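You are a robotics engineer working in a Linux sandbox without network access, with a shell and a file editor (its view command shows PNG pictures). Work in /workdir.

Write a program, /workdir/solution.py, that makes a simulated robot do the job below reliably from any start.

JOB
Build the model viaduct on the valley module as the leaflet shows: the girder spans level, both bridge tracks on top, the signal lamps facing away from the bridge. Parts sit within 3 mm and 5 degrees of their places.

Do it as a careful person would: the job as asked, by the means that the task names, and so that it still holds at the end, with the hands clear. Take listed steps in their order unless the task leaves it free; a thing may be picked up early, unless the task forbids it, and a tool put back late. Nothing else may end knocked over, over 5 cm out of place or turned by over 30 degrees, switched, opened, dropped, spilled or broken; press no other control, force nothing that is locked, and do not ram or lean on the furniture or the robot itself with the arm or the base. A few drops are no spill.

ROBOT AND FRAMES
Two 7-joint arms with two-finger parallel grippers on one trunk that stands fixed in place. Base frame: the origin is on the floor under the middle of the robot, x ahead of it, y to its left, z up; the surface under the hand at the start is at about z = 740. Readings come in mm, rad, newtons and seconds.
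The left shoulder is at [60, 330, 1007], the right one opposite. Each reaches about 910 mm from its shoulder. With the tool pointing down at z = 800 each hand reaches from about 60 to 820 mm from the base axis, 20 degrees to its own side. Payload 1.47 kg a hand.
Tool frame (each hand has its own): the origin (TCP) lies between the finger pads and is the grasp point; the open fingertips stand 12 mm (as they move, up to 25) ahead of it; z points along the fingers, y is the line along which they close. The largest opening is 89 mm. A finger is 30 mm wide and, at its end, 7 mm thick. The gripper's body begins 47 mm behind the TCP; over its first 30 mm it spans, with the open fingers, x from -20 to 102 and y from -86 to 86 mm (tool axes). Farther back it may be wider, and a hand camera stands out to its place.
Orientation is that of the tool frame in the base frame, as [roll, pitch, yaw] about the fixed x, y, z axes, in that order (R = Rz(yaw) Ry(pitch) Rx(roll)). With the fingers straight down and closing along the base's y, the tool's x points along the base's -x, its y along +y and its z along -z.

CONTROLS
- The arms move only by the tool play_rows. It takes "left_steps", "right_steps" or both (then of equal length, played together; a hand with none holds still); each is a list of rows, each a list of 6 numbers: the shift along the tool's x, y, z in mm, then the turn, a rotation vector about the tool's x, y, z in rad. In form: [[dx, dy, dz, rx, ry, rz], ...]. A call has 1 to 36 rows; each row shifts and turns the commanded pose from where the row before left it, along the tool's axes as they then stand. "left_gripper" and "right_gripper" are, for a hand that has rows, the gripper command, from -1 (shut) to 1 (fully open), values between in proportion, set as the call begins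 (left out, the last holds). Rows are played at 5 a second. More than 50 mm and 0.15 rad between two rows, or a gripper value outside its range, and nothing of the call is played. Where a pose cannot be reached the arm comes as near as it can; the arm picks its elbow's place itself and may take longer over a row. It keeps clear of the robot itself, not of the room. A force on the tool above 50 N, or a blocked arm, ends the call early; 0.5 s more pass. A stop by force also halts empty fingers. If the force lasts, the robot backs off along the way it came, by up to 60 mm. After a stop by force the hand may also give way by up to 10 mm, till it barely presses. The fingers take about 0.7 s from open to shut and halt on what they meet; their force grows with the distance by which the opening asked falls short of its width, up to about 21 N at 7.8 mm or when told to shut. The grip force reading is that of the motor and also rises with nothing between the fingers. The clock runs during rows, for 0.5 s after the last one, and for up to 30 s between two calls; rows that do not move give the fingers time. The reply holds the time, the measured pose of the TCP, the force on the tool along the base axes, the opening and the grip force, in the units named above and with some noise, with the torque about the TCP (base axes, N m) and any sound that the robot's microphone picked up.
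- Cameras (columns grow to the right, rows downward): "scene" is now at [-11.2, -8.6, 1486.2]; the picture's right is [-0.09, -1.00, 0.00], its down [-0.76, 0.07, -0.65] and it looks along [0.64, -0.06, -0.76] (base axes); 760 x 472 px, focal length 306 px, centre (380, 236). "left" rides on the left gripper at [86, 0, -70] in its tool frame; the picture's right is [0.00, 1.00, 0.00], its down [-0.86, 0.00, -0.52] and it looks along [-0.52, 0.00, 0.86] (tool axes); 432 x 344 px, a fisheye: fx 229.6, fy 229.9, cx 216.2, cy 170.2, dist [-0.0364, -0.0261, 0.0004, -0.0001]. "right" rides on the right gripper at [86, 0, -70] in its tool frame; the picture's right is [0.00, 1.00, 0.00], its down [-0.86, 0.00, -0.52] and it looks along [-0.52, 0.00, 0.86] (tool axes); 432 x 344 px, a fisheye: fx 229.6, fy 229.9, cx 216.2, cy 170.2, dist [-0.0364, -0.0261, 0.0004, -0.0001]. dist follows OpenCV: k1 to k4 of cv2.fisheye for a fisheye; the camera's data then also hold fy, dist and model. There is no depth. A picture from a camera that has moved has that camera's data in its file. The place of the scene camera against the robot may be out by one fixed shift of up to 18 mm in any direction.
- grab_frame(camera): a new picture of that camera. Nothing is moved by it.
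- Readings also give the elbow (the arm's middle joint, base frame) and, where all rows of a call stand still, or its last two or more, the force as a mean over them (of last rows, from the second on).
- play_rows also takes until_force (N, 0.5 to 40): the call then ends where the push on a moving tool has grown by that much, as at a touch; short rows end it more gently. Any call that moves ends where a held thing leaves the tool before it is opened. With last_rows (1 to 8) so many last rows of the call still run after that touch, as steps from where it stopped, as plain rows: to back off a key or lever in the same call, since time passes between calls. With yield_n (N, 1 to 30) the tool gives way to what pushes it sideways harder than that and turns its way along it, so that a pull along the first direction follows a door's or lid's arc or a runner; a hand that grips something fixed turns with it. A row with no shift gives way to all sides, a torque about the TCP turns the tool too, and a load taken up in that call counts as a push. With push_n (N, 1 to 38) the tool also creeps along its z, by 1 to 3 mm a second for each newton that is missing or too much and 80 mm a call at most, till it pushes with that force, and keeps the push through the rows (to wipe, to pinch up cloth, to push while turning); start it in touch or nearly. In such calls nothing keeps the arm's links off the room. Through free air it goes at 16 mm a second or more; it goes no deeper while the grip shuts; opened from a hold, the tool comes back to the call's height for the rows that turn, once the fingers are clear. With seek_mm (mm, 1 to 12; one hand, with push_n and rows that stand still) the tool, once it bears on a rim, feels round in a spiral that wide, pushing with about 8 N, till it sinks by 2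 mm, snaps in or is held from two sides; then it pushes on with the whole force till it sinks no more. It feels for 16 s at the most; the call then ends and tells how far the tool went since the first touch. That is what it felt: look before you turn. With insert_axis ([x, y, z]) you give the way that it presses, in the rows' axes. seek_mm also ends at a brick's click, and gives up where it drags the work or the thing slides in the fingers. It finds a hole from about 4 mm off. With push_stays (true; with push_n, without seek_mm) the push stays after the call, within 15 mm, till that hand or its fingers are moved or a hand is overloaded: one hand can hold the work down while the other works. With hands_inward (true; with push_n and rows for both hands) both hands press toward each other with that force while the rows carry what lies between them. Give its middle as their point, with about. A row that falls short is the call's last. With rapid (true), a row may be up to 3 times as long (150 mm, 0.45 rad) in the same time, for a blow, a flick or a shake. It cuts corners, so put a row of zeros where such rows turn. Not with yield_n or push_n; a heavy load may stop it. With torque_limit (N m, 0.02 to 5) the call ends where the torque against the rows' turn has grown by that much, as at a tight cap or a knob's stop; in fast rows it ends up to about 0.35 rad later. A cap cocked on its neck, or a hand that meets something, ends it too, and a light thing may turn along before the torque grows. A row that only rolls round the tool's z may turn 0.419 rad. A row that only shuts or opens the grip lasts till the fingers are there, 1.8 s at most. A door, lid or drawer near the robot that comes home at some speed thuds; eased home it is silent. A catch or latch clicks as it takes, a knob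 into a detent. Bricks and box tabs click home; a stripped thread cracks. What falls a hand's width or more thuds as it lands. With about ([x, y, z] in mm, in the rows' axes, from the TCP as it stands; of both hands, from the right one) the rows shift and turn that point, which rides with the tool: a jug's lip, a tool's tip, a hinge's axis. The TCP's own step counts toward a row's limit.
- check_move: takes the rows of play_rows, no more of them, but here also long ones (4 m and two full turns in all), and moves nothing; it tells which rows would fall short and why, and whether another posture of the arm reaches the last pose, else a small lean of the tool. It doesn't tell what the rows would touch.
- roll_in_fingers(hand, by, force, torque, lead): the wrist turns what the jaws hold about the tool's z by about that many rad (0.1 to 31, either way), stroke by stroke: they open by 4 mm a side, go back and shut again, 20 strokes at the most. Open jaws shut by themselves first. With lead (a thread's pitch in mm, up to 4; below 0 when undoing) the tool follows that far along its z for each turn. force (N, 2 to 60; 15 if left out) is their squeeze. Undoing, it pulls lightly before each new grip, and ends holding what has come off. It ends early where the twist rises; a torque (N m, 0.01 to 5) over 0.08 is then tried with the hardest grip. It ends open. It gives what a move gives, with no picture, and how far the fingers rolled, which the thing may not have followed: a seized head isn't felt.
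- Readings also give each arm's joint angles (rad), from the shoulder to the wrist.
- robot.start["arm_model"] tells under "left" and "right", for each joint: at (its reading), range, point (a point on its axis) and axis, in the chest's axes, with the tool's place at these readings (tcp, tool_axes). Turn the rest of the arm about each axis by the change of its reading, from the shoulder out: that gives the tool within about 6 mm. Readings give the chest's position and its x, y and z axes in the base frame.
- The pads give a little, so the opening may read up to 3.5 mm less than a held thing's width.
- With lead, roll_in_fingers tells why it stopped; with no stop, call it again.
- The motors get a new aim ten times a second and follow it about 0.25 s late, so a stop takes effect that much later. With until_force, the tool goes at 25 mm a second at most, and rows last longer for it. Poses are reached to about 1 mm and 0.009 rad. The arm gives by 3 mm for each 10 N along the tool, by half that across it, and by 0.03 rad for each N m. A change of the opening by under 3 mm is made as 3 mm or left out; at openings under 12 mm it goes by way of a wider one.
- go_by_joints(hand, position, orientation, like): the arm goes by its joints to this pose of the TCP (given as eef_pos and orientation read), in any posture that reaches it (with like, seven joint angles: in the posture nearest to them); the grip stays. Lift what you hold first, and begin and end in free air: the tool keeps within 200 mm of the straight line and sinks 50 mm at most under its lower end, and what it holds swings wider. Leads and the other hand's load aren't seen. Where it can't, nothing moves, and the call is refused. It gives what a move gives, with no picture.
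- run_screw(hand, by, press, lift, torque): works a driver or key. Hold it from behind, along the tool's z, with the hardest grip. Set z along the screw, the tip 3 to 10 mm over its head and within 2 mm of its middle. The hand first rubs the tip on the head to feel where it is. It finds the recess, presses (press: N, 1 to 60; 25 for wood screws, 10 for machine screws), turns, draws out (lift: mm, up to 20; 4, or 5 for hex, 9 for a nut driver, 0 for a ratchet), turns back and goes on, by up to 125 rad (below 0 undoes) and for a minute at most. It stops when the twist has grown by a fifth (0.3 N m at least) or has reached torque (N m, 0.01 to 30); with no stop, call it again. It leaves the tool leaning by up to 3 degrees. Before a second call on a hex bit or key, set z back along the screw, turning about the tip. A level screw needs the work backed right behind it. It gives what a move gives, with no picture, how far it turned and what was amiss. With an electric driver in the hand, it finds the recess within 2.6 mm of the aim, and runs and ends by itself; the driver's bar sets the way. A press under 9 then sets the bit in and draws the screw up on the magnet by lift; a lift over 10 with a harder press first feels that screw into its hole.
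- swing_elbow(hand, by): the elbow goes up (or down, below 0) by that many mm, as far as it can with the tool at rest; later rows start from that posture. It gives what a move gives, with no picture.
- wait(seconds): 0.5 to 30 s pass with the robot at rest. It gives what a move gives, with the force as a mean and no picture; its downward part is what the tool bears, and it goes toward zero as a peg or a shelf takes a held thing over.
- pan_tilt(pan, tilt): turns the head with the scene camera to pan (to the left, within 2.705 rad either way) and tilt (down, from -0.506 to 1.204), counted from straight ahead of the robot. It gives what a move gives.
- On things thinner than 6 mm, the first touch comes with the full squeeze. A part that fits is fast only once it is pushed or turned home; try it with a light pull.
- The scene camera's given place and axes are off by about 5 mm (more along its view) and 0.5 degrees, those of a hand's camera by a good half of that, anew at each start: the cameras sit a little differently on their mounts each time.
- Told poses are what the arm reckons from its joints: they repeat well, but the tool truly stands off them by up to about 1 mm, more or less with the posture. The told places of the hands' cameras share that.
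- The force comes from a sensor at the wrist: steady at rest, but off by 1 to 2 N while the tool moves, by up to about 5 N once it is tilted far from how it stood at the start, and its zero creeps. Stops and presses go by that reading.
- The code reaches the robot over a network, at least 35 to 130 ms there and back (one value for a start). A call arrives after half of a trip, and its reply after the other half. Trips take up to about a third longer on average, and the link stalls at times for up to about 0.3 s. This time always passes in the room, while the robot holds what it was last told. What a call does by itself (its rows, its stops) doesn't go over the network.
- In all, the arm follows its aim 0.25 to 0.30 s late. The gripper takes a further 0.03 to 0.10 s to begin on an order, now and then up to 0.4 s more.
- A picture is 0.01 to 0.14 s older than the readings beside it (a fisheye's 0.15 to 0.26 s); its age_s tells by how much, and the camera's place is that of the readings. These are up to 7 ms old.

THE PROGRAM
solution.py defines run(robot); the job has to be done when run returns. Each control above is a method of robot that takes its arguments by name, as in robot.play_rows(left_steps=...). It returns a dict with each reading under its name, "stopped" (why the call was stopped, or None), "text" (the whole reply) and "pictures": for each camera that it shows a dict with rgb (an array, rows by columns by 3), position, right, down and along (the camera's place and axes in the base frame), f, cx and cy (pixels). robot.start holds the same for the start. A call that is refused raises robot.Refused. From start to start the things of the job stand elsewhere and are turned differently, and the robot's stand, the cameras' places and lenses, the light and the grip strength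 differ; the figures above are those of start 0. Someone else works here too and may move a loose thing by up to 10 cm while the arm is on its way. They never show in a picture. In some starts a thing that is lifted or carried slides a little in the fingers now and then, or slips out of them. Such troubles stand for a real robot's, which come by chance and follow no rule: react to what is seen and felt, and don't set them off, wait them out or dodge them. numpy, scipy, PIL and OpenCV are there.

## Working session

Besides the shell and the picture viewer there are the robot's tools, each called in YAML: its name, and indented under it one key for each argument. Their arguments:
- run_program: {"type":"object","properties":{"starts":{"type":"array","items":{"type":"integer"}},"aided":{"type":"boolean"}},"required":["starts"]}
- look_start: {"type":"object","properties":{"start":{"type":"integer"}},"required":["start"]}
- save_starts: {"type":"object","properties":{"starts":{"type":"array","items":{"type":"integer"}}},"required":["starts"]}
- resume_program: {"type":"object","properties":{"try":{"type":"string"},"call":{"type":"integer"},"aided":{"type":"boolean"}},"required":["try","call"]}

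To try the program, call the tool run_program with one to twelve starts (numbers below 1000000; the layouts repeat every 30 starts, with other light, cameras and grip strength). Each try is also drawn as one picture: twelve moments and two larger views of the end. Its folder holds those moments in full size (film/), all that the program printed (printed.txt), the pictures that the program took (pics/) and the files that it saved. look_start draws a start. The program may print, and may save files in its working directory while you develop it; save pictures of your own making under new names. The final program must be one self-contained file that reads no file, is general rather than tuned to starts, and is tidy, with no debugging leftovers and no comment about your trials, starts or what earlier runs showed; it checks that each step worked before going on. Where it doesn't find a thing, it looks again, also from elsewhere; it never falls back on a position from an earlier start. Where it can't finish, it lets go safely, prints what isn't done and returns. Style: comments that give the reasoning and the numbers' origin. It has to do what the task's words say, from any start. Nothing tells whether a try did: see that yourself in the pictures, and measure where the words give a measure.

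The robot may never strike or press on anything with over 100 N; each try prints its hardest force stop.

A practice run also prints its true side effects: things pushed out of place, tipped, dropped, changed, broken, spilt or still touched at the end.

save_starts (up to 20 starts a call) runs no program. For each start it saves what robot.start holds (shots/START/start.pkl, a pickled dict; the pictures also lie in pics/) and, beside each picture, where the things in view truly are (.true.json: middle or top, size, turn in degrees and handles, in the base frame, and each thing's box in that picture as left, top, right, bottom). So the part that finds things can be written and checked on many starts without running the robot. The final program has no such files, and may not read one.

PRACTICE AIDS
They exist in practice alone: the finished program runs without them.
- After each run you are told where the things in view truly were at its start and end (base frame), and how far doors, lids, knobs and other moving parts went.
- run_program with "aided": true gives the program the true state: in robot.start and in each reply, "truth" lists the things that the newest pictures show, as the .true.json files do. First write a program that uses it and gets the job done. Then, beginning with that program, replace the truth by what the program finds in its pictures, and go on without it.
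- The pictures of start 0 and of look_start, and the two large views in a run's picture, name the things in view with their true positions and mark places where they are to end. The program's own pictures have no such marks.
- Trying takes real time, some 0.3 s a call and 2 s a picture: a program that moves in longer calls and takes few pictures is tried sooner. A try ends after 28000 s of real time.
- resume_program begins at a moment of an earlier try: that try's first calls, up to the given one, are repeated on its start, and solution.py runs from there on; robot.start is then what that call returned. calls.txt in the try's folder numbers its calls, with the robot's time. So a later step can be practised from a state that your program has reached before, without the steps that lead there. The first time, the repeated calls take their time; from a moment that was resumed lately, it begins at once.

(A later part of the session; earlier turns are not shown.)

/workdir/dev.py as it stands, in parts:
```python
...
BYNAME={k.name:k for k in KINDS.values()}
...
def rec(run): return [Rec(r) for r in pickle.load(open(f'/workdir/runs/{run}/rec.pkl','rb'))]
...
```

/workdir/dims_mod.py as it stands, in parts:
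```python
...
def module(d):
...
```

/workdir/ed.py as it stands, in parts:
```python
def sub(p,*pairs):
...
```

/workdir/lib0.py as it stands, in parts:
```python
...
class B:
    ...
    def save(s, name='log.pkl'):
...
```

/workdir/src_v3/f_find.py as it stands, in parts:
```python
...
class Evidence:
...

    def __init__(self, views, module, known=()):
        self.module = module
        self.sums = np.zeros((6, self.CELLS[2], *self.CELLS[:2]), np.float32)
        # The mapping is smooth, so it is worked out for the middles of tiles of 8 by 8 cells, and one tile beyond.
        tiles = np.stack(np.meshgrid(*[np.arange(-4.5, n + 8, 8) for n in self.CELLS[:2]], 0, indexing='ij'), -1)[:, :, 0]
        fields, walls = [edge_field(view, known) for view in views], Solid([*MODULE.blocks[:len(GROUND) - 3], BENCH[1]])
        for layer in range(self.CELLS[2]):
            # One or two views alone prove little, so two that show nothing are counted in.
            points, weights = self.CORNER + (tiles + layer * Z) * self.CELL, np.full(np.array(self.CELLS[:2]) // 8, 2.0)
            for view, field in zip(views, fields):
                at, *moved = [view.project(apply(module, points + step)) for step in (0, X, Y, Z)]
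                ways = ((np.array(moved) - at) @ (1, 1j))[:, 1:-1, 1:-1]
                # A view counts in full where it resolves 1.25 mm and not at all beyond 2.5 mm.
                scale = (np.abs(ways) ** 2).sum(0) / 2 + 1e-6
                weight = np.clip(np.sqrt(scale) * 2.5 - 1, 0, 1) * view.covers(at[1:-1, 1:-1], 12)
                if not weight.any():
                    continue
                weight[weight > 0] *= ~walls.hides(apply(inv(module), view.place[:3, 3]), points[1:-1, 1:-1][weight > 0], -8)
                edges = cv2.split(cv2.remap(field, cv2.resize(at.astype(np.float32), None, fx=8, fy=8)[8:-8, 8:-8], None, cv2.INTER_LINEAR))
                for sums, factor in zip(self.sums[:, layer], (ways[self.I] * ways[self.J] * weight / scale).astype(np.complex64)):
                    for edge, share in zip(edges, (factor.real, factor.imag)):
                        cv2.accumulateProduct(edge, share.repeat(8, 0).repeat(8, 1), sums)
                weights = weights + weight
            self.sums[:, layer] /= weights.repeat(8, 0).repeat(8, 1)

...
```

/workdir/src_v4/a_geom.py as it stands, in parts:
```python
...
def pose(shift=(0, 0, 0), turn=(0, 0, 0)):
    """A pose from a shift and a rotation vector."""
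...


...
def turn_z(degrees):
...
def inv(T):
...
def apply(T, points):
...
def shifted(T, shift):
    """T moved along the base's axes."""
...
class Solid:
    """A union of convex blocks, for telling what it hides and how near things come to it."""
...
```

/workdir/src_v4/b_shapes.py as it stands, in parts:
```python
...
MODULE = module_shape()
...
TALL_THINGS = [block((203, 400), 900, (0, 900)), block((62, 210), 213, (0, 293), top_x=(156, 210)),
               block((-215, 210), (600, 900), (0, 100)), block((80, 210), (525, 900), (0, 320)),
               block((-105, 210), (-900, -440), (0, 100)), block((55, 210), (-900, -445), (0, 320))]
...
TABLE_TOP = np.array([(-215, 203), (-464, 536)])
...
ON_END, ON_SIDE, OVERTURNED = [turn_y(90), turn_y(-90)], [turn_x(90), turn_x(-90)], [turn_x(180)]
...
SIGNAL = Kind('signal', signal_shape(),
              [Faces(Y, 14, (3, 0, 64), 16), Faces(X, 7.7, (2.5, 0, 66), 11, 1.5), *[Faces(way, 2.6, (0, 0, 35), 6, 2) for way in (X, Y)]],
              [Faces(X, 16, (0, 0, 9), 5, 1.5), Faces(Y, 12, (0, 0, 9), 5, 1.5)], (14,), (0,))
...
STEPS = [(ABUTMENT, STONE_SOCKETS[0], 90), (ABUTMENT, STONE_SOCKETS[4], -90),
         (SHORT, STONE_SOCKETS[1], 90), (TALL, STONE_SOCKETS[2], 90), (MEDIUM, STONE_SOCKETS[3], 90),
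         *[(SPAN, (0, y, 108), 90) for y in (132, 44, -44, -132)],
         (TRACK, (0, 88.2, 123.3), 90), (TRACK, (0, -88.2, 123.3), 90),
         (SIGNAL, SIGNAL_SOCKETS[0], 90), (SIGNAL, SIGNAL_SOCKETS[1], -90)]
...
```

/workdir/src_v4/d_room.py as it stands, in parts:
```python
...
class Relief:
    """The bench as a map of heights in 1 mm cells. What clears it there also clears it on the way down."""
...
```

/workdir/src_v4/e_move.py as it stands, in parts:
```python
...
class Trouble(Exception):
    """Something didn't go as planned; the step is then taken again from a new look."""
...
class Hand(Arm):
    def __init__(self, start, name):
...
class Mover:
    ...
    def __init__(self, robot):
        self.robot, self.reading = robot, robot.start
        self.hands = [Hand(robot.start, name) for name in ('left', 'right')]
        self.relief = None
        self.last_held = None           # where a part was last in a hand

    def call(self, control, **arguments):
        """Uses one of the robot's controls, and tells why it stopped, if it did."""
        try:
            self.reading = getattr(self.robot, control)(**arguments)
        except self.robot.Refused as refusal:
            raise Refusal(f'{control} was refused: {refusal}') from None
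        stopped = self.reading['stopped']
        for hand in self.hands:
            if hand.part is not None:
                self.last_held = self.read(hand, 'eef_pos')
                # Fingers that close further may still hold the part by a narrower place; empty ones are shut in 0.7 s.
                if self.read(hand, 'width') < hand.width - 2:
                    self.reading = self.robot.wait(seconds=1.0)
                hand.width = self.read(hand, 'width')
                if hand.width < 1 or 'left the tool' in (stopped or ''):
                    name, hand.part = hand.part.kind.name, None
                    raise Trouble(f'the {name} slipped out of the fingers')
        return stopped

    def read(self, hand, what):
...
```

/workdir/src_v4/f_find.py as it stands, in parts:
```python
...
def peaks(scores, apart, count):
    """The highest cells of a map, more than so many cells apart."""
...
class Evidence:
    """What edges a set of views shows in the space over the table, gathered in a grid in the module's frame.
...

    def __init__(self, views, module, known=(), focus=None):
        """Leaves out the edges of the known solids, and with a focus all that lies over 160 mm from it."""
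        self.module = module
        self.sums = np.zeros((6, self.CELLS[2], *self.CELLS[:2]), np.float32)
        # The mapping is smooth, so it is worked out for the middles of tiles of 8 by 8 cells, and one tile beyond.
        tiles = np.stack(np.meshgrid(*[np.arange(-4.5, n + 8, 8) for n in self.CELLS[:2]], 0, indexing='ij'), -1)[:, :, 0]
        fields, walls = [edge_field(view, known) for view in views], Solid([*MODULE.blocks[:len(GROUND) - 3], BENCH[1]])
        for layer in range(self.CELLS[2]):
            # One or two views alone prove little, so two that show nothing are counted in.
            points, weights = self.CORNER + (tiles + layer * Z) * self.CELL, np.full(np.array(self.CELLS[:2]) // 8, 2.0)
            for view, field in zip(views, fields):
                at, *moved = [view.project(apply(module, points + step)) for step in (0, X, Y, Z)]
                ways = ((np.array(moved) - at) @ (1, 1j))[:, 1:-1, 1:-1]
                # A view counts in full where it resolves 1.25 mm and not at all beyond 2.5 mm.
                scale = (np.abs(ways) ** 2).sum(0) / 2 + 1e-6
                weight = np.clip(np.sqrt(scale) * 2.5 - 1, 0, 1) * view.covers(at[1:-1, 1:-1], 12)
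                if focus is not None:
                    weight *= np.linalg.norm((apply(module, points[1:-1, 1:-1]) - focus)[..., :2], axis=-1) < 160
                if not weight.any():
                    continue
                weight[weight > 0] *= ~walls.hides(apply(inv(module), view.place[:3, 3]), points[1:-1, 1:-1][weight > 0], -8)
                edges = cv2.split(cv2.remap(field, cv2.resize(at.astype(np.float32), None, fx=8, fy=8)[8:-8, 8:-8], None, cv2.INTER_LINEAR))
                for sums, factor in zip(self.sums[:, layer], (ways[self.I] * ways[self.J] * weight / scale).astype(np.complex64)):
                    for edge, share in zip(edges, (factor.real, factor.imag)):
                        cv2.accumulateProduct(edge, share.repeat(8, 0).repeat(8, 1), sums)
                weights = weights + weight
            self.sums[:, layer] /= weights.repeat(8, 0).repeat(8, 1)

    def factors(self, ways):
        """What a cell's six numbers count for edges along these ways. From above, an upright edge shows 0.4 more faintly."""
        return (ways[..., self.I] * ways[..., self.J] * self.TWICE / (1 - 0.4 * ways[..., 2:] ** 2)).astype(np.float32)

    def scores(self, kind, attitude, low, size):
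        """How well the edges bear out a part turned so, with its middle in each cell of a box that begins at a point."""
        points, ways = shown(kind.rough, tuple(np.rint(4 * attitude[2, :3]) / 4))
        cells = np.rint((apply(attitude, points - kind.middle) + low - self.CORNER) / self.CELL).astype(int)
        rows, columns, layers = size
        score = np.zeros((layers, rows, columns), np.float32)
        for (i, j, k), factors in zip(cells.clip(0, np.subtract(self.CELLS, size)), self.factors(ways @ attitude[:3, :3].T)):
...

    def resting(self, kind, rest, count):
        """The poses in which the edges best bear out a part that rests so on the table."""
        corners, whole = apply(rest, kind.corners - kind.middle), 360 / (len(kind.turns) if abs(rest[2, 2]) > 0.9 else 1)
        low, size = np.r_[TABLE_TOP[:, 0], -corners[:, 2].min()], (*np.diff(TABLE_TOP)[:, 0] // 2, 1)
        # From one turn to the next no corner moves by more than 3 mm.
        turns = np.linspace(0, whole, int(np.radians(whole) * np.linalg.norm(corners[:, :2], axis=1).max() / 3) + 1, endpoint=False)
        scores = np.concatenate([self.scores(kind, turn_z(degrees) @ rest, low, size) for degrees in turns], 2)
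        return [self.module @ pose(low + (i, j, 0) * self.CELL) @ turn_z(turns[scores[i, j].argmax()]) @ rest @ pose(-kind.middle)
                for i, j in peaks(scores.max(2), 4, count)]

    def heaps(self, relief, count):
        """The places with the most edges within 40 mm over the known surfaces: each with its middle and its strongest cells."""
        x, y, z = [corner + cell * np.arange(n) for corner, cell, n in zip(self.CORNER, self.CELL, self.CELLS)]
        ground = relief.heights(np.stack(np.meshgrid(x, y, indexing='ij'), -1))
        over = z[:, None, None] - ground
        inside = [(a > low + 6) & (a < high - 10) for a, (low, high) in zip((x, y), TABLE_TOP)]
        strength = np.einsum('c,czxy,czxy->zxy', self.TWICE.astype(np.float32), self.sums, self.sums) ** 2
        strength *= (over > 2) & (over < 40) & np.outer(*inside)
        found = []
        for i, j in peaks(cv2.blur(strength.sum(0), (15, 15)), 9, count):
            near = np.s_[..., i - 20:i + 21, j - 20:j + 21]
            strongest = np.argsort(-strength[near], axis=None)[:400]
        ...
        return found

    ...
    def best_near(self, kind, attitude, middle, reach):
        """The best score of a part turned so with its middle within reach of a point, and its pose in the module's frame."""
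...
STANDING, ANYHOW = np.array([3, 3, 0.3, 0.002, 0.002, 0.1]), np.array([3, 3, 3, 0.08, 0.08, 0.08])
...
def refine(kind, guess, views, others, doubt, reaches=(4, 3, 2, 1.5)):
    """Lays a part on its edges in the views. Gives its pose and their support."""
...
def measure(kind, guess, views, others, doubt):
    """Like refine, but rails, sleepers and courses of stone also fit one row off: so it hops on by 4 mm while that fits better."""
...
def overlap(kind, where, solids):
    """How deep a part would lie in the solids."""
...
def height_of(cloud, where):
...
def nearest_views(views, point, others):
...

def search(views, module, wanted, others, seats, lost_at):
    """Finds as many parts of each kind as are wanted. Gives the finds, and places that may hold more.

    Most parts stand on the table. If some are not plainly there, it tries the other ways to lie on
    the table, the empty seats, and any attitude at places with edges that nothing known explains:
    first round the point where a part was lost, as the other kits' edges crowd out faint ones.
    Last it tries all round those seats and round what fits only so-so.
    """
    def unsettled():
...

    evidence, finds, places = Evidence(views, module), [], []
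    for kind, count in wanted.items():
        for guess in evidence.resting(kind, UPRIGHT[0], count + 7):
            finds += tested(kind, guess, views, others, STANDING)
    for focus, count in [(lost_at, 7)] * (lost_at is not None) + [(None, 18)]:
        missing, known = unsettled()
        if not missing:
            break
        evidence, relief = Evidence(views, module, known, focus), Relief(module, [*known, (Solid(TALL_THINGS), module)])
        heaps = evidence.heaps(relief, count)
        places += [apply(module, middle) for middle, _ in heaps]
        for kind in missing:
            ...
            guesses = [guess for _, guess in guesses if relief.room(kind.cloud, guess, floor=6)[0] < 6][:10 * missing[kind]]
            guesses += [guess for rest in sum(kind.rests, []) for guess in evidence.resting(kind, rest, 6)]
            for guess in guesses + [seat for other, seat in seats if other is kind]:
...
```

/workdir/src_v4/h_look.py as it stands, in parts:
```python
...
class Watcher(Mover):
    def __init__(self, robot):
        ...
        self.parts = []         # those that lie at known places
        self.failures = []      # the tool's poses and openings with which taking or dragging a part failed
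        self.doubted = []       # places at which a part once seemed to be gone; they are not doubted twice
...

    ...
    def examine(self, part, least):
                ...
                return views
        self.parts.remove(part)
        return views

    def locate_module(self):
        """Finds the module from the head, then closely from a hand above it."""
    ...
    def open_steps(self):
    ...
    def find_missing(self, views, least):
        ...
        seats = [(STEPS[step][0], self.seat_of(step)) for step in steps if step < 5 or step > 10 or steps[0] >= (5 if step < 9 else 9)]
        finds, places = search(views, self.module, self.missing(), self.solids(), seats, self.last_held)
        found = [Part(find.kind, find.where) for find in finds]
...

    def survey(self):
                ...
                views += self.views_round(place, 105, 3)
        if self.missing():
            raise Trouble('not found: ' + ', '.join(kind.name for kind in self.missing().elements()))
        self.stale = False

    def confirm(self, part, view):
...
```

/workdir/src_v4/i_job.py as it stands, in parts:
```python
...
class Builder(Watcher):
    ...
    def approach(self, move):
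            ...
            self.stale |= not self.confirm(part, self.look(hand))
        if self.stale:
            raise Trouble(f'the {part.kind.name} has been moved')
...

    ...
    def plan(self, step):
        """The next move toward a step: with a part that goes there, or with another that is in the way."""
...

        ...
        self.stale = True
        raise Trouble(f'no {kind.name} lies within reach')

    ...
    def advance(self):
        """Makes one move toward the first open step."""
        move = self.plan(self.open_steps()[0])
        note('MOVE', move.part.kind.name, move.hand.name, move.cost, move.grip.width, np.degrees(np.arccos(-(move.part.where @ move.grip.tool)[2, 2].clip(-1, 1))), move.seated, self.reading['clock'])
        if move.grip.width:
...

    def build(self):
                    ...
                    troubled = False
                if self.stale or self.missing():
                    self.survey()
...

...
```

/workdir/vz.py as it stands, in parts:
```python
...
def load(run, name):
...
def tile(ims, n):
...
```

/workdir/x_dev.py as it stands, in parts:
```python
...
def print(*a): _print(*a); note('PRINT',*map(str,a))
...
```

View /workdir/v/a.png

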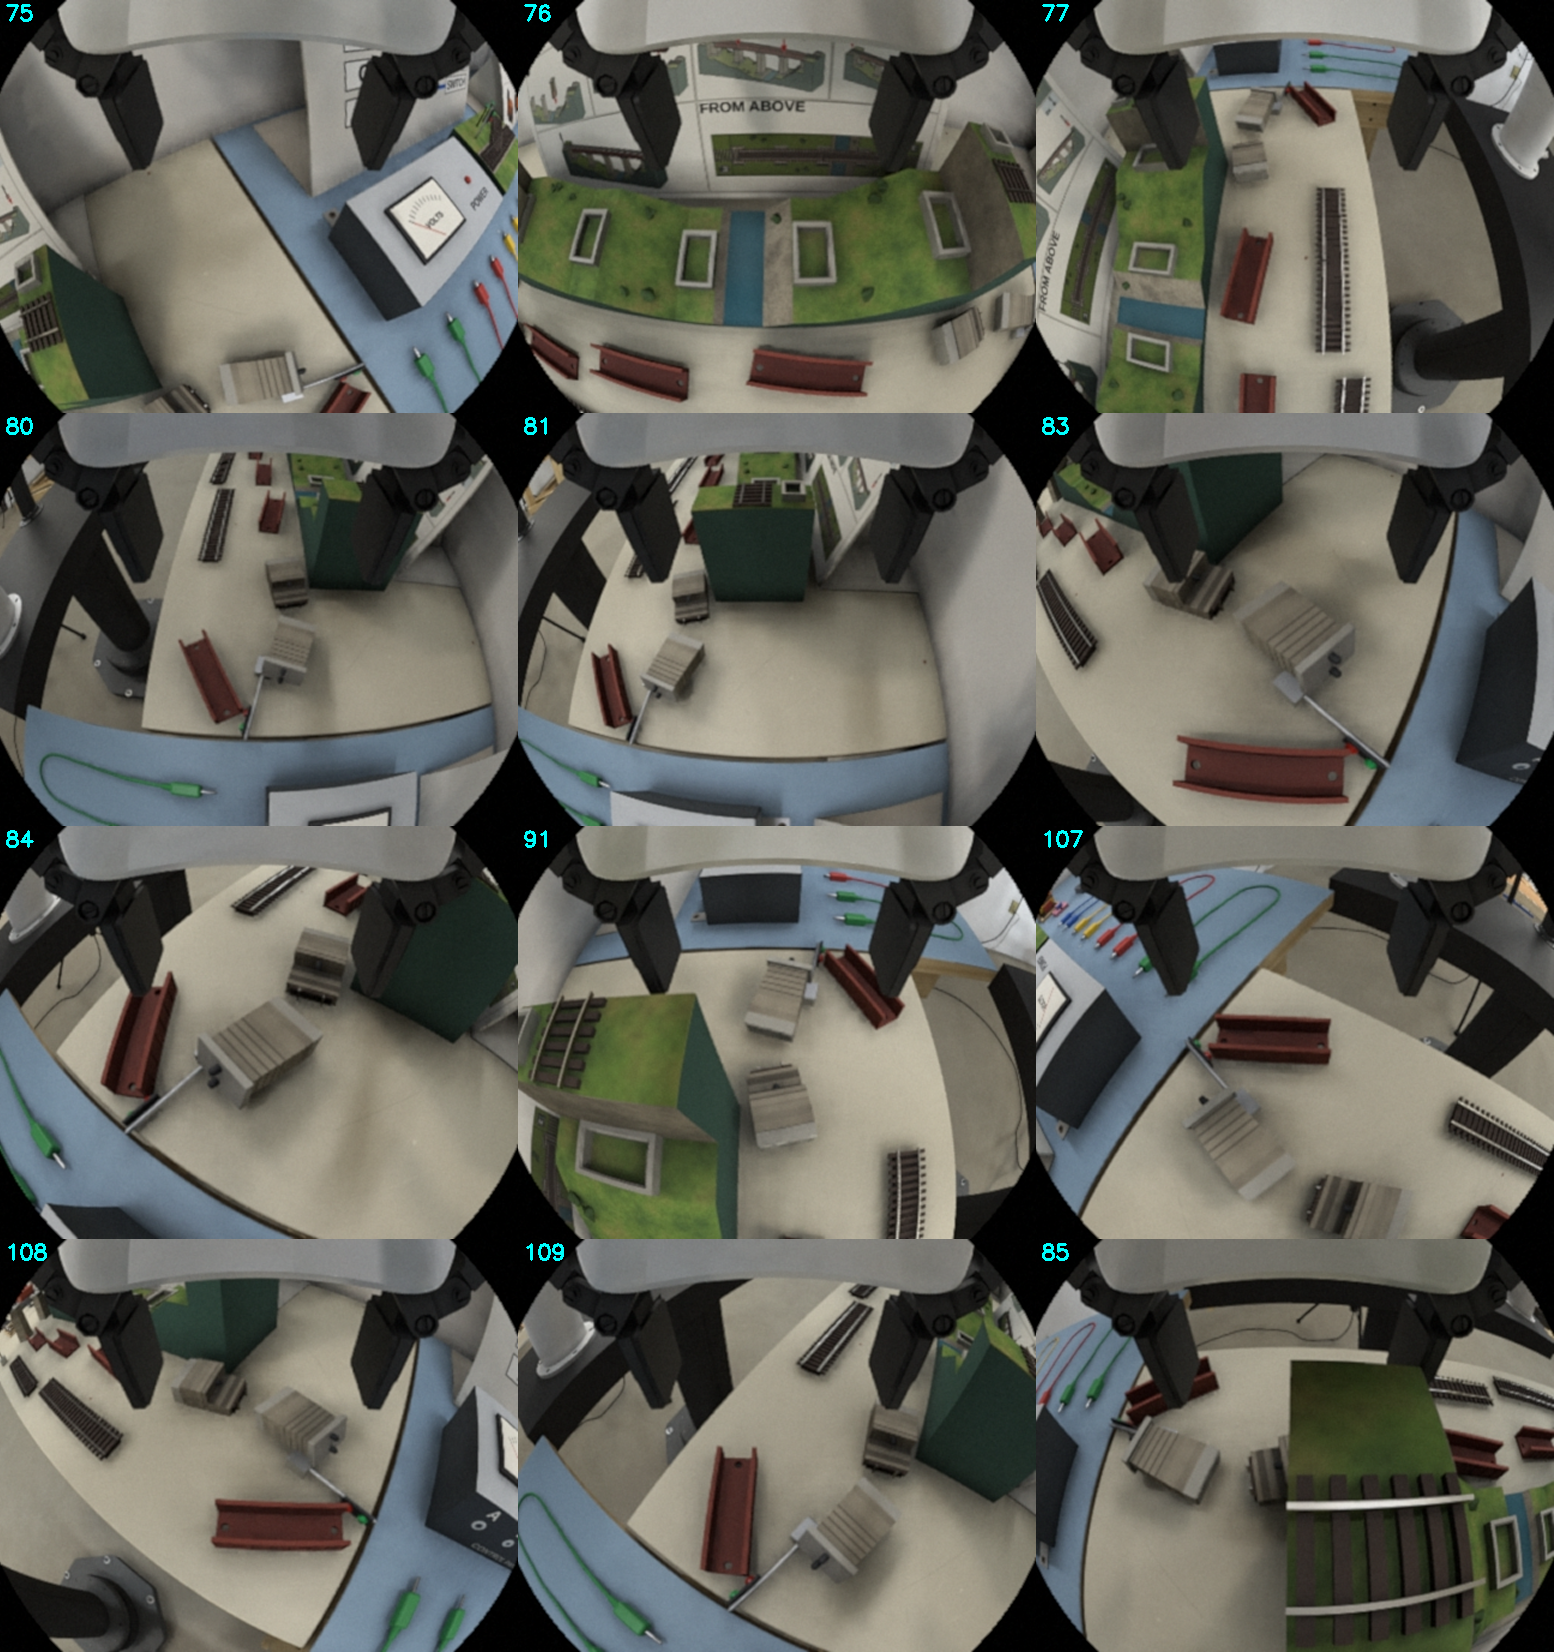

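```bash
cd /workdir && cat t27.py; cat > t36.py <<'EOF'
exec(open('/workdir/dev.py').read())
R=rec('039_start43')
idx=list(range(63,110)); V=[R[i]['view'] for i in idx]
r=R[109]; module=r['module']; others=[(MODULE,module)]+[(BYNAME[a].shape,w) for a,w,b in r['parts']]
for a,w,b in r['parts']: print(a,w[:3,3],w[2,:3])
best=[]
t=time.time()
for rest in ON_SIDE+ON_END:
  for deg in range(0,360,10):
    g=pose((486,-400,747))@turn_z(deg)@rest@pose(-SIGNAL.middle)
    near=nearest_views(V,apply(g,SIGNAL.middle),others)
    w,s=refine(SIGNAL,g,near,others,ANYHOW)
    best.append((s,w))
best.sort(key=lambda b:-b[0])
for s,w in best[:4]:
    w,s2=measure(SIGNAL,w,near,others,ANYHOW)
    print(round(s,2),round(s2,2),apply(w,SIGNAL.middle),w[2,:3]*10,w[:3,2]*10,overlap(SIGNAL,w,others),height_of(SIGNAL.corners,w))
print(time.time()-t)
pickle.dump(best[0][1],open('sig43.pkl','wb'))
EOF
OMP_NUM_THREADS=1 python3 t36.py
```

```text
# regression over all recorded surveys that hold a fallen part
exec(open('/workdir/dev.py').read())
import sys,os
def cases():
    out=[]
    for run in sorted(os.listdir('runs')):
        if run[:3]<'012' or not os.path.exists(f'runs/{run}/rec.pkl'): continue
        try: R=pickle.load(open(f'runs/{run}/rec.pkl','rb'))
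        except Exception: continue
        ok=[r['module'] is not None and r['opening']>85 and all(b for _,_,b in r['parts']) and bool(r['truth']) for r in R]; seen=set()
        i=0
        while i<len(R):
            j=i
            while j<len(R) and ok[j] and j-i<20: j+=1
            if j-i>=15:
                M=R[j-1]['module']; F=[]
                for t in truths(R,range(i,j)):
                    k=KINDS[t['name']]
                    if t['centre'][2]>700 and (t['tilt']>3 or t['foot_top_z'][0]>742) and min(np.linalg.norm(apply(M@pose(at),k.middle)-t['centre']) for kk,at,_ in STEPS if kk is k)>8 and tuple(t['centre']) not in seen:
                        F.append(t); seen.add(tuple(t['centre']))
                if F: out.append((run,i,j,F))
            i=max(j,i+1)
    return out
if sys.argv[1]=='make':
    C=cases(); pickle.dump(C,open('cases.pkl','wb')); print(len(C)); sys.exit()
C=pickle.load(open('cases.pkl','rb'))
for n in eval(sys.argv[1]):
    if n>=len(C): break
    run,i,j,F=C[n]; R=rec(run); V=[R[a]['view'] for a in range(i,j)]; M=R[j-1]['module']; P=[(BYNAME[a],w) for a,w,_ in R[j-1]['parts']]; del R
    others=[(MODULE,M)]+[(k.shape,w) for k,w in P]; M,_=calibrate(V,M,others[1:]); others[0]=(MODULE,M)
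    wanted=collections.Counter(k for k,_,_ in STEPS)-collections.Counter(k for k,_ in P); t0=time.time()
    finds,places=search(V,M,wanted,others,[(k,M@pose(at)@turn_z(a)) for k,at,a in STEPS if all(np.linalg.norm(w[:3,3]-apply(M,at))>5 for _,w in P)])
    for t in F:
        k=KINDS[t['name']]; c=np.array(t['centre'],float)
        d,f=min([(np.linalg.norm(apply(f.where,k.middle)-c),f) for f in finds if f.kind is k],key=lambda a:a[0],default=(999,None))
        print(n,run,i,k.name[:3],apply(inv(M),c).astype(int),f"t{t['tilt']}",f'OK {f.support:.2f} d{d:.0f} t{np.degrees(np.arccos(f.where[2,2])):.0f}' if d<8 else f'MISS d{d:.0f} place{min([np.linalg.norm((p-c)[:2]) for p in places]+[999]):.0f}',f'{len(finds)}/{sum(wanted.values())} {time.time()-t0:.0f}s',flush=True)
abutment [596.5 135.9 812. ] [0. 0. 1.]
girder span [ 507.4 -126.9  739.6] [-0.  0.  1.]
girder span [495.5   9.4 739.7] [0. 0. 1.]
short pier [ 526.1 -325.6  750.1] [-1.  -0.   0.3]
signal [403.7 200.4 740.9] [-0. -0.  1.]
tall pier [476.5 209.9 739.8] [ 0. -0.  1.]
medium pier [543.5 237.9 740.1] [ 0. -0.  1.]
abutment [ 512.7 -239.2  752.2] [-1.  0.  0.]
girder span [481.1 127.  739.9] [0. 0. 1.]
girder span [ 441.2 -380.1  739.8] [0. 0. 1.]
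bridge track [417.4  57.6 740.2] [0. 0. 1.]
bridge track [ 428.3 -142.1  739.8] [ 0. -0.  1.]
0.61 0.69 [ 485.4 -400.3  746.6] [ -0.1 -10.    0.1] [-2.4 -9.7  0.1] -1.1784366692562873 -0.23617651699237285
0.59 0.6 [ 485.3 -400.6  747.9] [ 0.  10.   0.4] [-2.4 -9.7  0.4] -0.640056997633085 0.14363452097552454
0.57 0.56 [ 485.9 -399.9  746.3] [-9.8  1.7  0. ] [-2.  -9.8  0. ] 0.6812998267465957 -2.6540268803819345
0.49 0.57 [ 485.7 -399.8  745.8] [ 9.6 -2.9 -0.3] [-2.4 -9.7 -0.3] 1.7610814031305502 -2.8084108802610217
10.759827613830566
```

```bash
cd /workdir && cat > t37.py <<'EOF'
exec(open('/workdir/dev.py').read())
import sys,cProfile,pstats
R=rec('039_start43')
hi=int(sys.argv[1])
idx=list(range(63,hi)); V=[R[i]['view'] for i in idx]
r=R[109]; module=r['module']; others=[(MODULE,module)]+[(BYNAME[a].shape,w) for a,w,b in r['parts']]
t=time.time()
pr=cProfile.Profile(); pr.enable()
finds,places=search(V,module,collections.Counter([SIGNAL]),others,[(SIGNAL,module@pose(at)@turn_z(a)) for k,at,a in STEPS if k is SIGNAL],np.array([502,-353,780.]))
pr.disable()
for f in finds: print(f.support,apply(f.where,SIGNAL.middle),f.where[2,:3]*10)
print(np.array(places)[:8],time.time()-t)
pstats.Stats(pr).sort_stats('cumtime').print_stats(14)
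EOF
(OMP_NUM_THREADS=1 python3 t37.py 83 | cut -c1-140 > o0 &  OMP_NUM_THREADS=1 python3 t37.py 110 | cut -c1-140 > o1; wait); cat o0 o1
```

```text
0.5433870803818343 [670.4 484.8 782.6] [ 2.5 -1.6  9.5]
[[ 570.2 -448.   748. ]
 [ 430.2 -482.   748. ]
 [ 450.2 -430.   748. ]
 [ 594.3 -300.   752. ]
 [ 550.3 -364.   748. ]
 [ 458.3 -216.   748. ]
 [ 512.3 -218.   752. ]
 [ 570.2 -448.   748. ]] 192.6054081916809
         67544239 function calls (67543409 primitive calls) in 192.604 seconds

   Ordered by: cumulative time
   List reduced from 298 to 14 due to restriction <14>

   ncalls  tottime  percall  cumtime  percall filename:lineno(function)
        1    0.005    0.005  192.604  192.604 /workdir/src/f_find.py:299(search)
      104    0.013    0.000  151.215    1.454 /workdir/src/f_find.py:273(tested)
     3775    0.293    0.000  149.924    0.040 /workdir/src/f_find.py:217(refine)
      155    0.016    0.000  122.705    0.792 /workdir/src/f_find.py:227(measure)
1630/1628    0.012    0.000  117.056    0.072 {built-in method builtins.max}
     3217    0.022    0.000  116.587    0.036 /workdir/src/f_find.py:233(<genexpr>)
     8750    2.219    0.000   97.920    0.011 /workdir/src/c_view.py:111(fit)
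   111264    5.251    0.000   70.242    0.001 /workdir/src/c_view.py:90(match)
   111264   10.251    0.000   63.098    0.001 /workdir/src/c_view.py:80(contrast)
    35234    0.578    0.000   57.885    0.002 /workdir/src/c_view.py:69(__init__)
    37394    3.047    0.000   52.343    0.001 /workdir/src/c_view.py:48(sees)
   539509   24.266    0.000   43.845    0.000 /workdir/src/a_geom.py:116(hides)
   111266    0.499    0.000   35.654    0.000 {built-in method builtins.sum}
   333792    1.234    0.000   35.155    0.000 /workdir/src/c_view.py:87(<genexpr>)


0.5254867174807413 [676.2 481.8 780.2] [-0.2  0.4 10. ]
[[ 562.2 -462.   744. ]
 [ 568.2 -442.   744. ]
 [ 420.2 -474.   744. ]
 [ 416.2 -444.   744. ]
 [ 578.3 -294.   748. ]
 [ 456.3 -216.   748. ]
 [ 458.3 -352.   748. ]
 [ 562.2 -462.   744. ]] 148.86333775520325
         44757507 function calls (44756742 primitive calls) in 148.862 seconds

   Ordered by: cumulative time
   List reduced from 297 to 14 due to restriction <14>

   ncalls  tottime  percall  cumtime  percall filename:lineno(function)
        1    0.009    0.009  148.861  148.861 /workdir/src/f_find.py:299(search)
      101    0.013    0.000   87.724    0.869 /workdir/src/f_find.py:273(tested)
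     2242    0.183    0.000   85.547    0.038 /workdir/src/f_find.py:217(refine)
       80    0.008    0.000   59.740    0.747 /workdir/src/f_find.py:227(measure)
     1475    0.010    0.000   57.274    0.039 {built-in method builtins.max}
     5384    1.383    0.000   57.161    0.011 /workdir/src/c_view.py:111(fit)
     1651    0.012    0.000   56.810    0.034 /workdir/src/f_find.py:233(<genexpr>)
    66012    3.140    0.000   40.670    0.001 /workdir/src/c_view.py:90(match)
    66012    5.776    0.000   36.395    0.001 /workdir/src/c_view.py:80(contrast)
        3    2.535    0.845   36.054   12.018 /workdir/src/f_find.py:109(__init__)
    21450    0.361    0.000   34.549    0.002 /workdir/src/c_view.py:69(__init__)
    26338    1.908    0.000   32.007    0.001 /workdir/src/c_view.py:48(sees)
   344460   15.338    0.000   27.933    0.000 /workdir/src/a_geom.py:116(hides)
    66014    0.295    0.000   20.553    0.000 {built-in method builtins.sum}
```

```bash
cd /workdir && cat > t38.py <<'EOF'
exec(open('/workdir/dev.py').read())
import sys
R=rec('039_start43')
hi=int(sys.argv[1])
idx=list(range(63,hi)); V=[R[i]['view'] for i in idx]
r=R[109]; module=r['module']; others=[(MODULE,module)]+[(BYNAME[a].shape,w) for a,w,b in r['parts']]
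w=pickle.load(open('sig43.pkl','rb')); w,s=measure(SIGNAL,w,nearest_views(V,apply(w,SIGNAL.middle),others),others,ANYHOW); print(s)
ims=[]
for known in (others,):
  E=Evidence(V,module,known,np.array([502,-353,780.]))
  L=inv(module)@w; att=shifted(L,-L[:3,3]); mid=apply(L,SIGNAL.middle)
  print('true',E.best_near(SIGNAL,att,mid,4)[0],mid)
  for rest in ON_END+ON_SIDE:
    out=[]
    for g in E.resting(SIGNAL,rest,14):
        L=inv(module)@g; out.append(f"{E.best_near(SIGNAL,shifted(L,-L[:3,3]),apply(L,SIGNAL.middle),2)[0]:.0f}@{apply(g,SIGNAL.middle)[:2].astype(int)}")
    print(' '.join(out))
  for z in (0,1,2,3,4):
    S=np.sqrt(np.einsum('c,cxy,cxy->xy',E.TWICE.astype(np.float32),E.sums[:,z],E.sums[:,z]))[20:180,20:180]
    ims.append(cv2.cvtColor(cv2.resize((S*255/0.8).clip(0,255).astype(np.uint8)[::-1,::-1],None,fx=2,fy=2),cv2.COLOR_GRAY2RGB))
vz.save('a'+str(hi),vz.tile(ims,5))
EOF
(OMP_NUM_THREADS=1 python3 t38.py 83 > o0 &  OMP_NUM_THREADS=1 python3 t38.py 110 > o1; wait); cat o0 o1; python3 -c "
import cv2,numpy as np
cv2.imwrite('v/a.png',np.vstack([cv2.imread('v/a83.png'),cv2.imread('v/a110.png')]))"
```

```text
0.78940173634041
true 17.430582 [-111.  -360.1    7.2]
25@[ 555 -478] 26@[ 563 -438] 25@[ 581 -436] 24@[ 543 -476] 26@[ 603 -436] 25@[ 523 -436] 24@[ 573 -476] 24@[ 621 -436] 23@[ 501 -436] 21@[ 517 -478] 21@[ 429 -435] 18@[ 463 -437] 20@[ 485 -397] 15@[ 381 -393]
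18@[ 587 -436] 18@[ 577 -436] 17@[ 557 -438] 18@[ 605 -436] 16@[ 559 -472] 15@[ 535 -474] 14@[ 497 -438] 14@[ 485 -401] 13@[ 589 -468] 14@[ 517 -474] 14@[ 487 -435] 14@[ 435 -437] 13@[ 417 -433] 12@[ 455 -435]
28@[ 547 -440] 27@[ 603 -434] 26@[ 621 -436] 26@[ 593 -438] 25@[ 515 -436] 25@[ 499 -436] 23@[ 559 -470] 21@[ 537 -478] 21@[ 411 -435] 22@[ 455 -437] 22@[ 393 -437] 21@[ 517 -480] 20@[ 589 -470] 18@[ 485 -397]
28@[ 567 -438] 28@[ 549 -438] 27@[ 587 -436] 26@[ 621 -436] 26@[ 499 -438] 22@[ 555 -478] 23@[ 573 -480] 22@[ 433 -435] 22@[ 543 -468] 20@[ 409 -435] 22@[ 455 -439] 20@[ 589 -468] 20@[ 515 -480] 18@[ 481 -417]
0.6866530460931525
true 19.241646 [-110.9 -360.3    6.6]
28@[ 539 -476] 29@[ 559 -476] 27@[ 603 -434] 28@[ 565 -434] 28@[ 553 -434] 28@[ 579 -434] 26@[ 519 -436] 25@[ 493 -436] 24@[ 621 -434] 23@[ 429 -435] 20@[ 381 -287] 21@[ 451 -437] 19@[ 415 -473] 18@[ 381 -329]
20@[ 581 -434] 18@[ 555 -466] 17@[ 571 -466] 15@[ 517 -472] 15@[ 497 -436] 15@[ 485 -435] 14@[ 423 -477] 15@[ 419 -435] 15@[ 439 -477] 14@[ 451 -435] 12@[ 381 -285] 13@[ 487 -397] 13@[ 465 -435] 11@[ 381 -305]
27@[ 603 -432] 27@[ 589 -432] 26@[ 555 -436] 26@[ 531 -434] 26@[ 519 -436] 24@[ 551 -472] 23@[ 537 -476] 25@[ 621 -434] 23@[ 573 -466] 25@[ 485 -439] 24@[ 423 -437] 24@[ 413 -435] 24@[ 435 -435] 22@[ 453 -437]
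28@[ 603 -434] 27@[ 579 -436] 28@[ 593 -434] 28@[ 563 -436] 27@[ 499 -438] 26@[ 621 -436] 23@[ 551 -474] 24@[ 425 -439] 24@[ 451 -439] 22@[ 409 -433] 22@[ 397 -433] 18@[ 485 -399] 18@[ 407 -479] 19@[ 439 -479]
```

View /workdir/v/a.png

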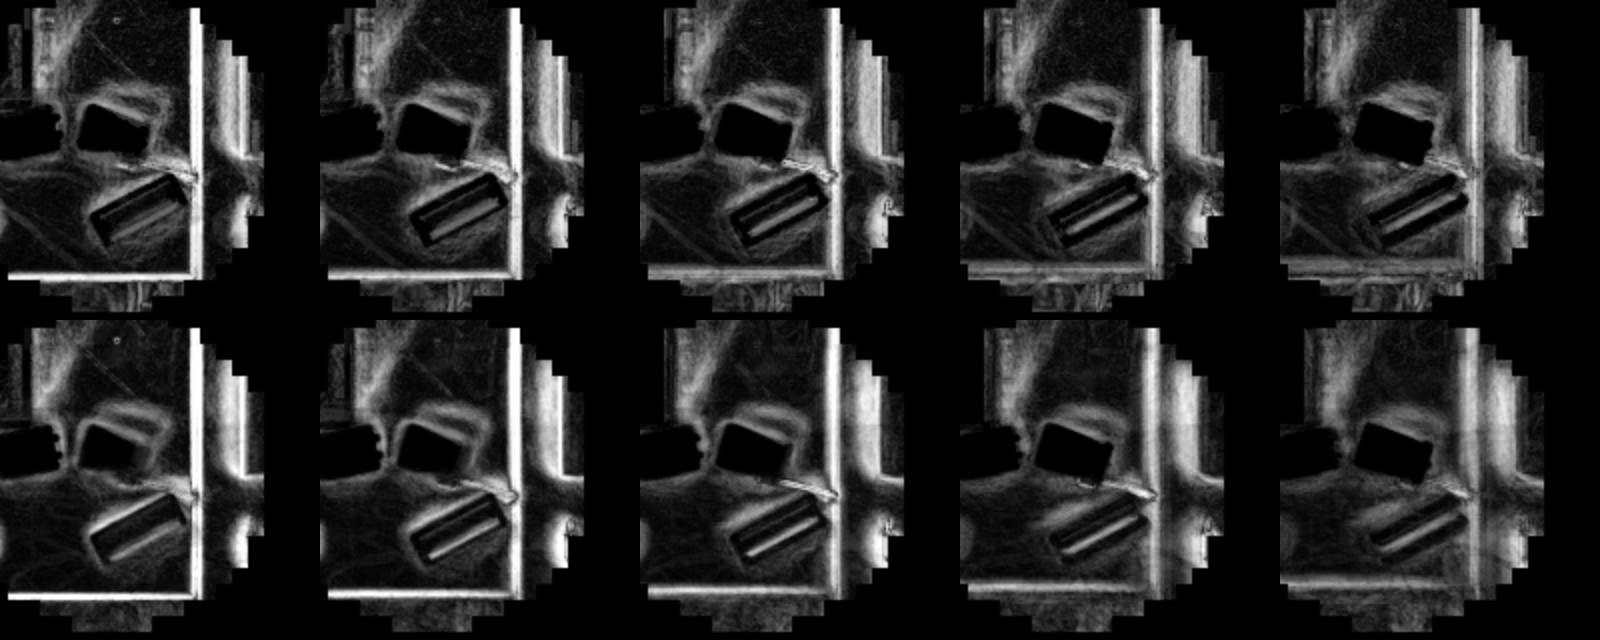

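```bash
cd /workdir && cat > e1.py <<'EOF'
from ed import *
sub('src/f_find.py',
('''    def __init__(self, views, module, known=(), focus=None):
        """Leaves out the edges of the known solids, and with a focus all that lies over 160 mm from it."""
''','''    def __init__(self, views, module, known=()):
        """With known solids it leaves out their edges and the bench's."""
'''),
('''                if focus is not None:
                    weight *= np.linalg.norm((apply(module, points[1:-1, 1:-1]) - focus)[..., :2], axis=-1) < 160
''',''),
('''            self.sums[:, layer] /= weights.repeat(8, 0).repeat(8, 1)
''','''            self.sums[:, layer] /= weights.repeat(8, 0).repeat(8, 1)
        # The bench's edges and seams run right across the table, and look like a signal's mast anywhere along them.
        for axis in (0, 1) if known else ():
            cells = np.arange(*(TABLE_TOP[axis] - self.CORNER[axis]) // 2, 5)
            through = np.median(self.sums.take(cells, 2 + axis), 2 + axis, keepdims=True)
            self.sums -= self.sums.clip(np.minimum(through, 0), np.maximum(through, 0))

    def within(self, focus, corner, size):
        """Which cells of a level map lie within 160 mm of a focus; with no focus, all do."""
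        points = np.stack(np.meshgrid(*map(np.arange, size), 0, indexing='ij'), -1)[:, :, 0] * self.CELL + corner
        return True if focus is None else np.linalg.norm((apply(self.module, points) - focus)[..., :2], axis=-1) < 160
'''),
('''    def resting(self, kind, rest, count):''','''    def resting(self, kind, rest, count, focus=None):'''),
('''                for i, j in peaks(scores.max(2), 4, count)]''','''                for i, j in peaks(scores.max(2) * self.within(focus, low, size[:2]), 4, count)]'''),
('''    def heaps(self, relief, count):''','''    def heaps(self, relief, count, focus):'''),
('''        strength *= (over > 2) & (over < 40) & np.outer(*inside)''','''        strength *= (over > 2) & (over < 40) & np.outer(*inside) & self.within(focus, self.CORNER, self.CELLS[:2])'''),
('''def search(views, module, wanted, others, seats, lost_at):''','''def search(views, module, wanted, others, seats, traces):'''),
('''    first round the point where a part was lost, as the other kits' edges crowd out faint ones.
''','''    first round the traces, where such parts last were, as the other kits' edges crowd out faint ones.
'''),
('''    evidence, finds, places = Evidence(views, module), [], []
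''','''    evidence, finds, places, foci, left_out = Evidence(views, module), [], [], [], 0
'''),
('''    for focus, count in [(lost_at, 7)] * (lost_at is not None) + [(None, 18)]:
        missing, known = unsettled()
        if not missing:
            break
        evidence, relief = Evidence(views, module, known, focus), Relief(module, [*known, (Solid(TALL_THINGS), module)])
        heaps = evidence.heaps(relief, count)
''','''    for sought, focus in [*traces, (None, None)]:
        missing, known = unsettled()
        if not missing:
            break
        if sought:
            still_there = [apply(where, sought.middle) for shape, where in known if shape is sought.shape]
            if not missing[sought] or any(np.linalg.norm(focus - point) < 30 for point in still_there + foci):
                continue
            foci.append(focus)
        if left_out != len(known):
            evidence, left_out = Evidence(views, module, known), len(known)
        relief = Relief(module, [*known, (Solid(TALL_THINGS), module)])
        heaps = evidence.heaps(relief, 7 if sought else 18, focus)
'''),
('''evidence.resting(kind, rest, 6)]''','''evidence.resting(kind, rest, 6, focus)]'''),
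)
sub('src/e_move.py',
('''        self.last_held = None           # where a part was last in a hand
''','''        self.last_held = []             # the kind of part that was last in a hand, and where
'''),
('''                self.last_held = self.read(hand, 'eef_pos')
''','''                self.last_held = [(hand.part.kind, self.read(hand, 'eef_pos'))]
'''))
sub('src/h_look.py',
('''        self.failures = []      # the''','''        self.traces = []        # each part's kind and place before the last move, and the older ones of missing parts
        self.failures = []      # the'''),
('''        self.parts.remove(part)
        return views
''','''        self.parts.remove(part)
        self.stale = True
        return views
'''),
('''seats, self.last_held)''','''seats, self.last_held + self.traces)'''),
('''        if self.missing():
            raise Trouble('not found: ' + ', '.join(kind.name for kind in self.missing().elements()))
        self.stale = False
''','''        # What is still missing may lie under another part; it is sought again when its step comes.
        self.stale = False
'''))
sub('src/i_job.py',
('''        raise Trouble(f'no {kind.name} lies within reach')''','''        raise Trouble(f'no {kind.name} lies within reach' if loose else f'no {kind.name} was found')'''),
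('''        move = self.plan(self.open_steps()[0])
''','''        self.traces = [trace for trace in self.traces if self.missing()[trace[0]]] + [(part.kind, part.middle) for part in self.parts]
        move = self.plan(self.open_steps()[0])
'''),
('''                if self.stale or self.missing():''','''                if self.stale:'''))
EOF
python3 e1.py && sed -i 's/,np.array(\[502,-353,780.\]))$/,[(SIGNAL,np.array([502,-353,780.]))][:int(sys.argv[2])])/' t37.py && sed -i 's/print_stats(14)/print_stats(0)/' t37.py && (OMP_NUM_THREADS=1 python3 t37.py 83 1| cut -c1-140 > o0 &  OMP_NUM_THREADS=1 python3 t37.py 83 0| cut -c1-140 > o1; wait); cat o0 o1
```

```text
0.7953268924526398 [ 485.2 -400.2  747.2] [ -0.3 -10.    0.2]
[[ 484.2 -414.   748. ]
 [ 554.2 -466.   748. ]
 [ 594.3 -300.   752. ]
 [ 434.2 -482.   752. ]
 [ 550.3 -362.   748. ]
 [ 472.3 -358.   748. ]
 [ 512.3 -218.   752. ]] 138.28294610977173
         51941619 function calls (51940971 primitive calls) in 138.282 seconds

0.7933605142024026 [ 485.2 -400.1  747.2] [ -0.3 -10.    0.2]
[[ 478.6  372.   748. ]
 [ 476.6  414.   752. ]
 [ 658.4 -108.1  776. ]
 [ 602.6  397.9  748. ]
 [ 576.6  400.   748. ]
 [ 472.6  458.   752. ]
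 [ 774.3 -298.1  760. ]
 [ 584.6  470.   752. ]] 124.3203592300415
         45793081 function calls (45792232 primitive calls) in 124.318 seconds
```

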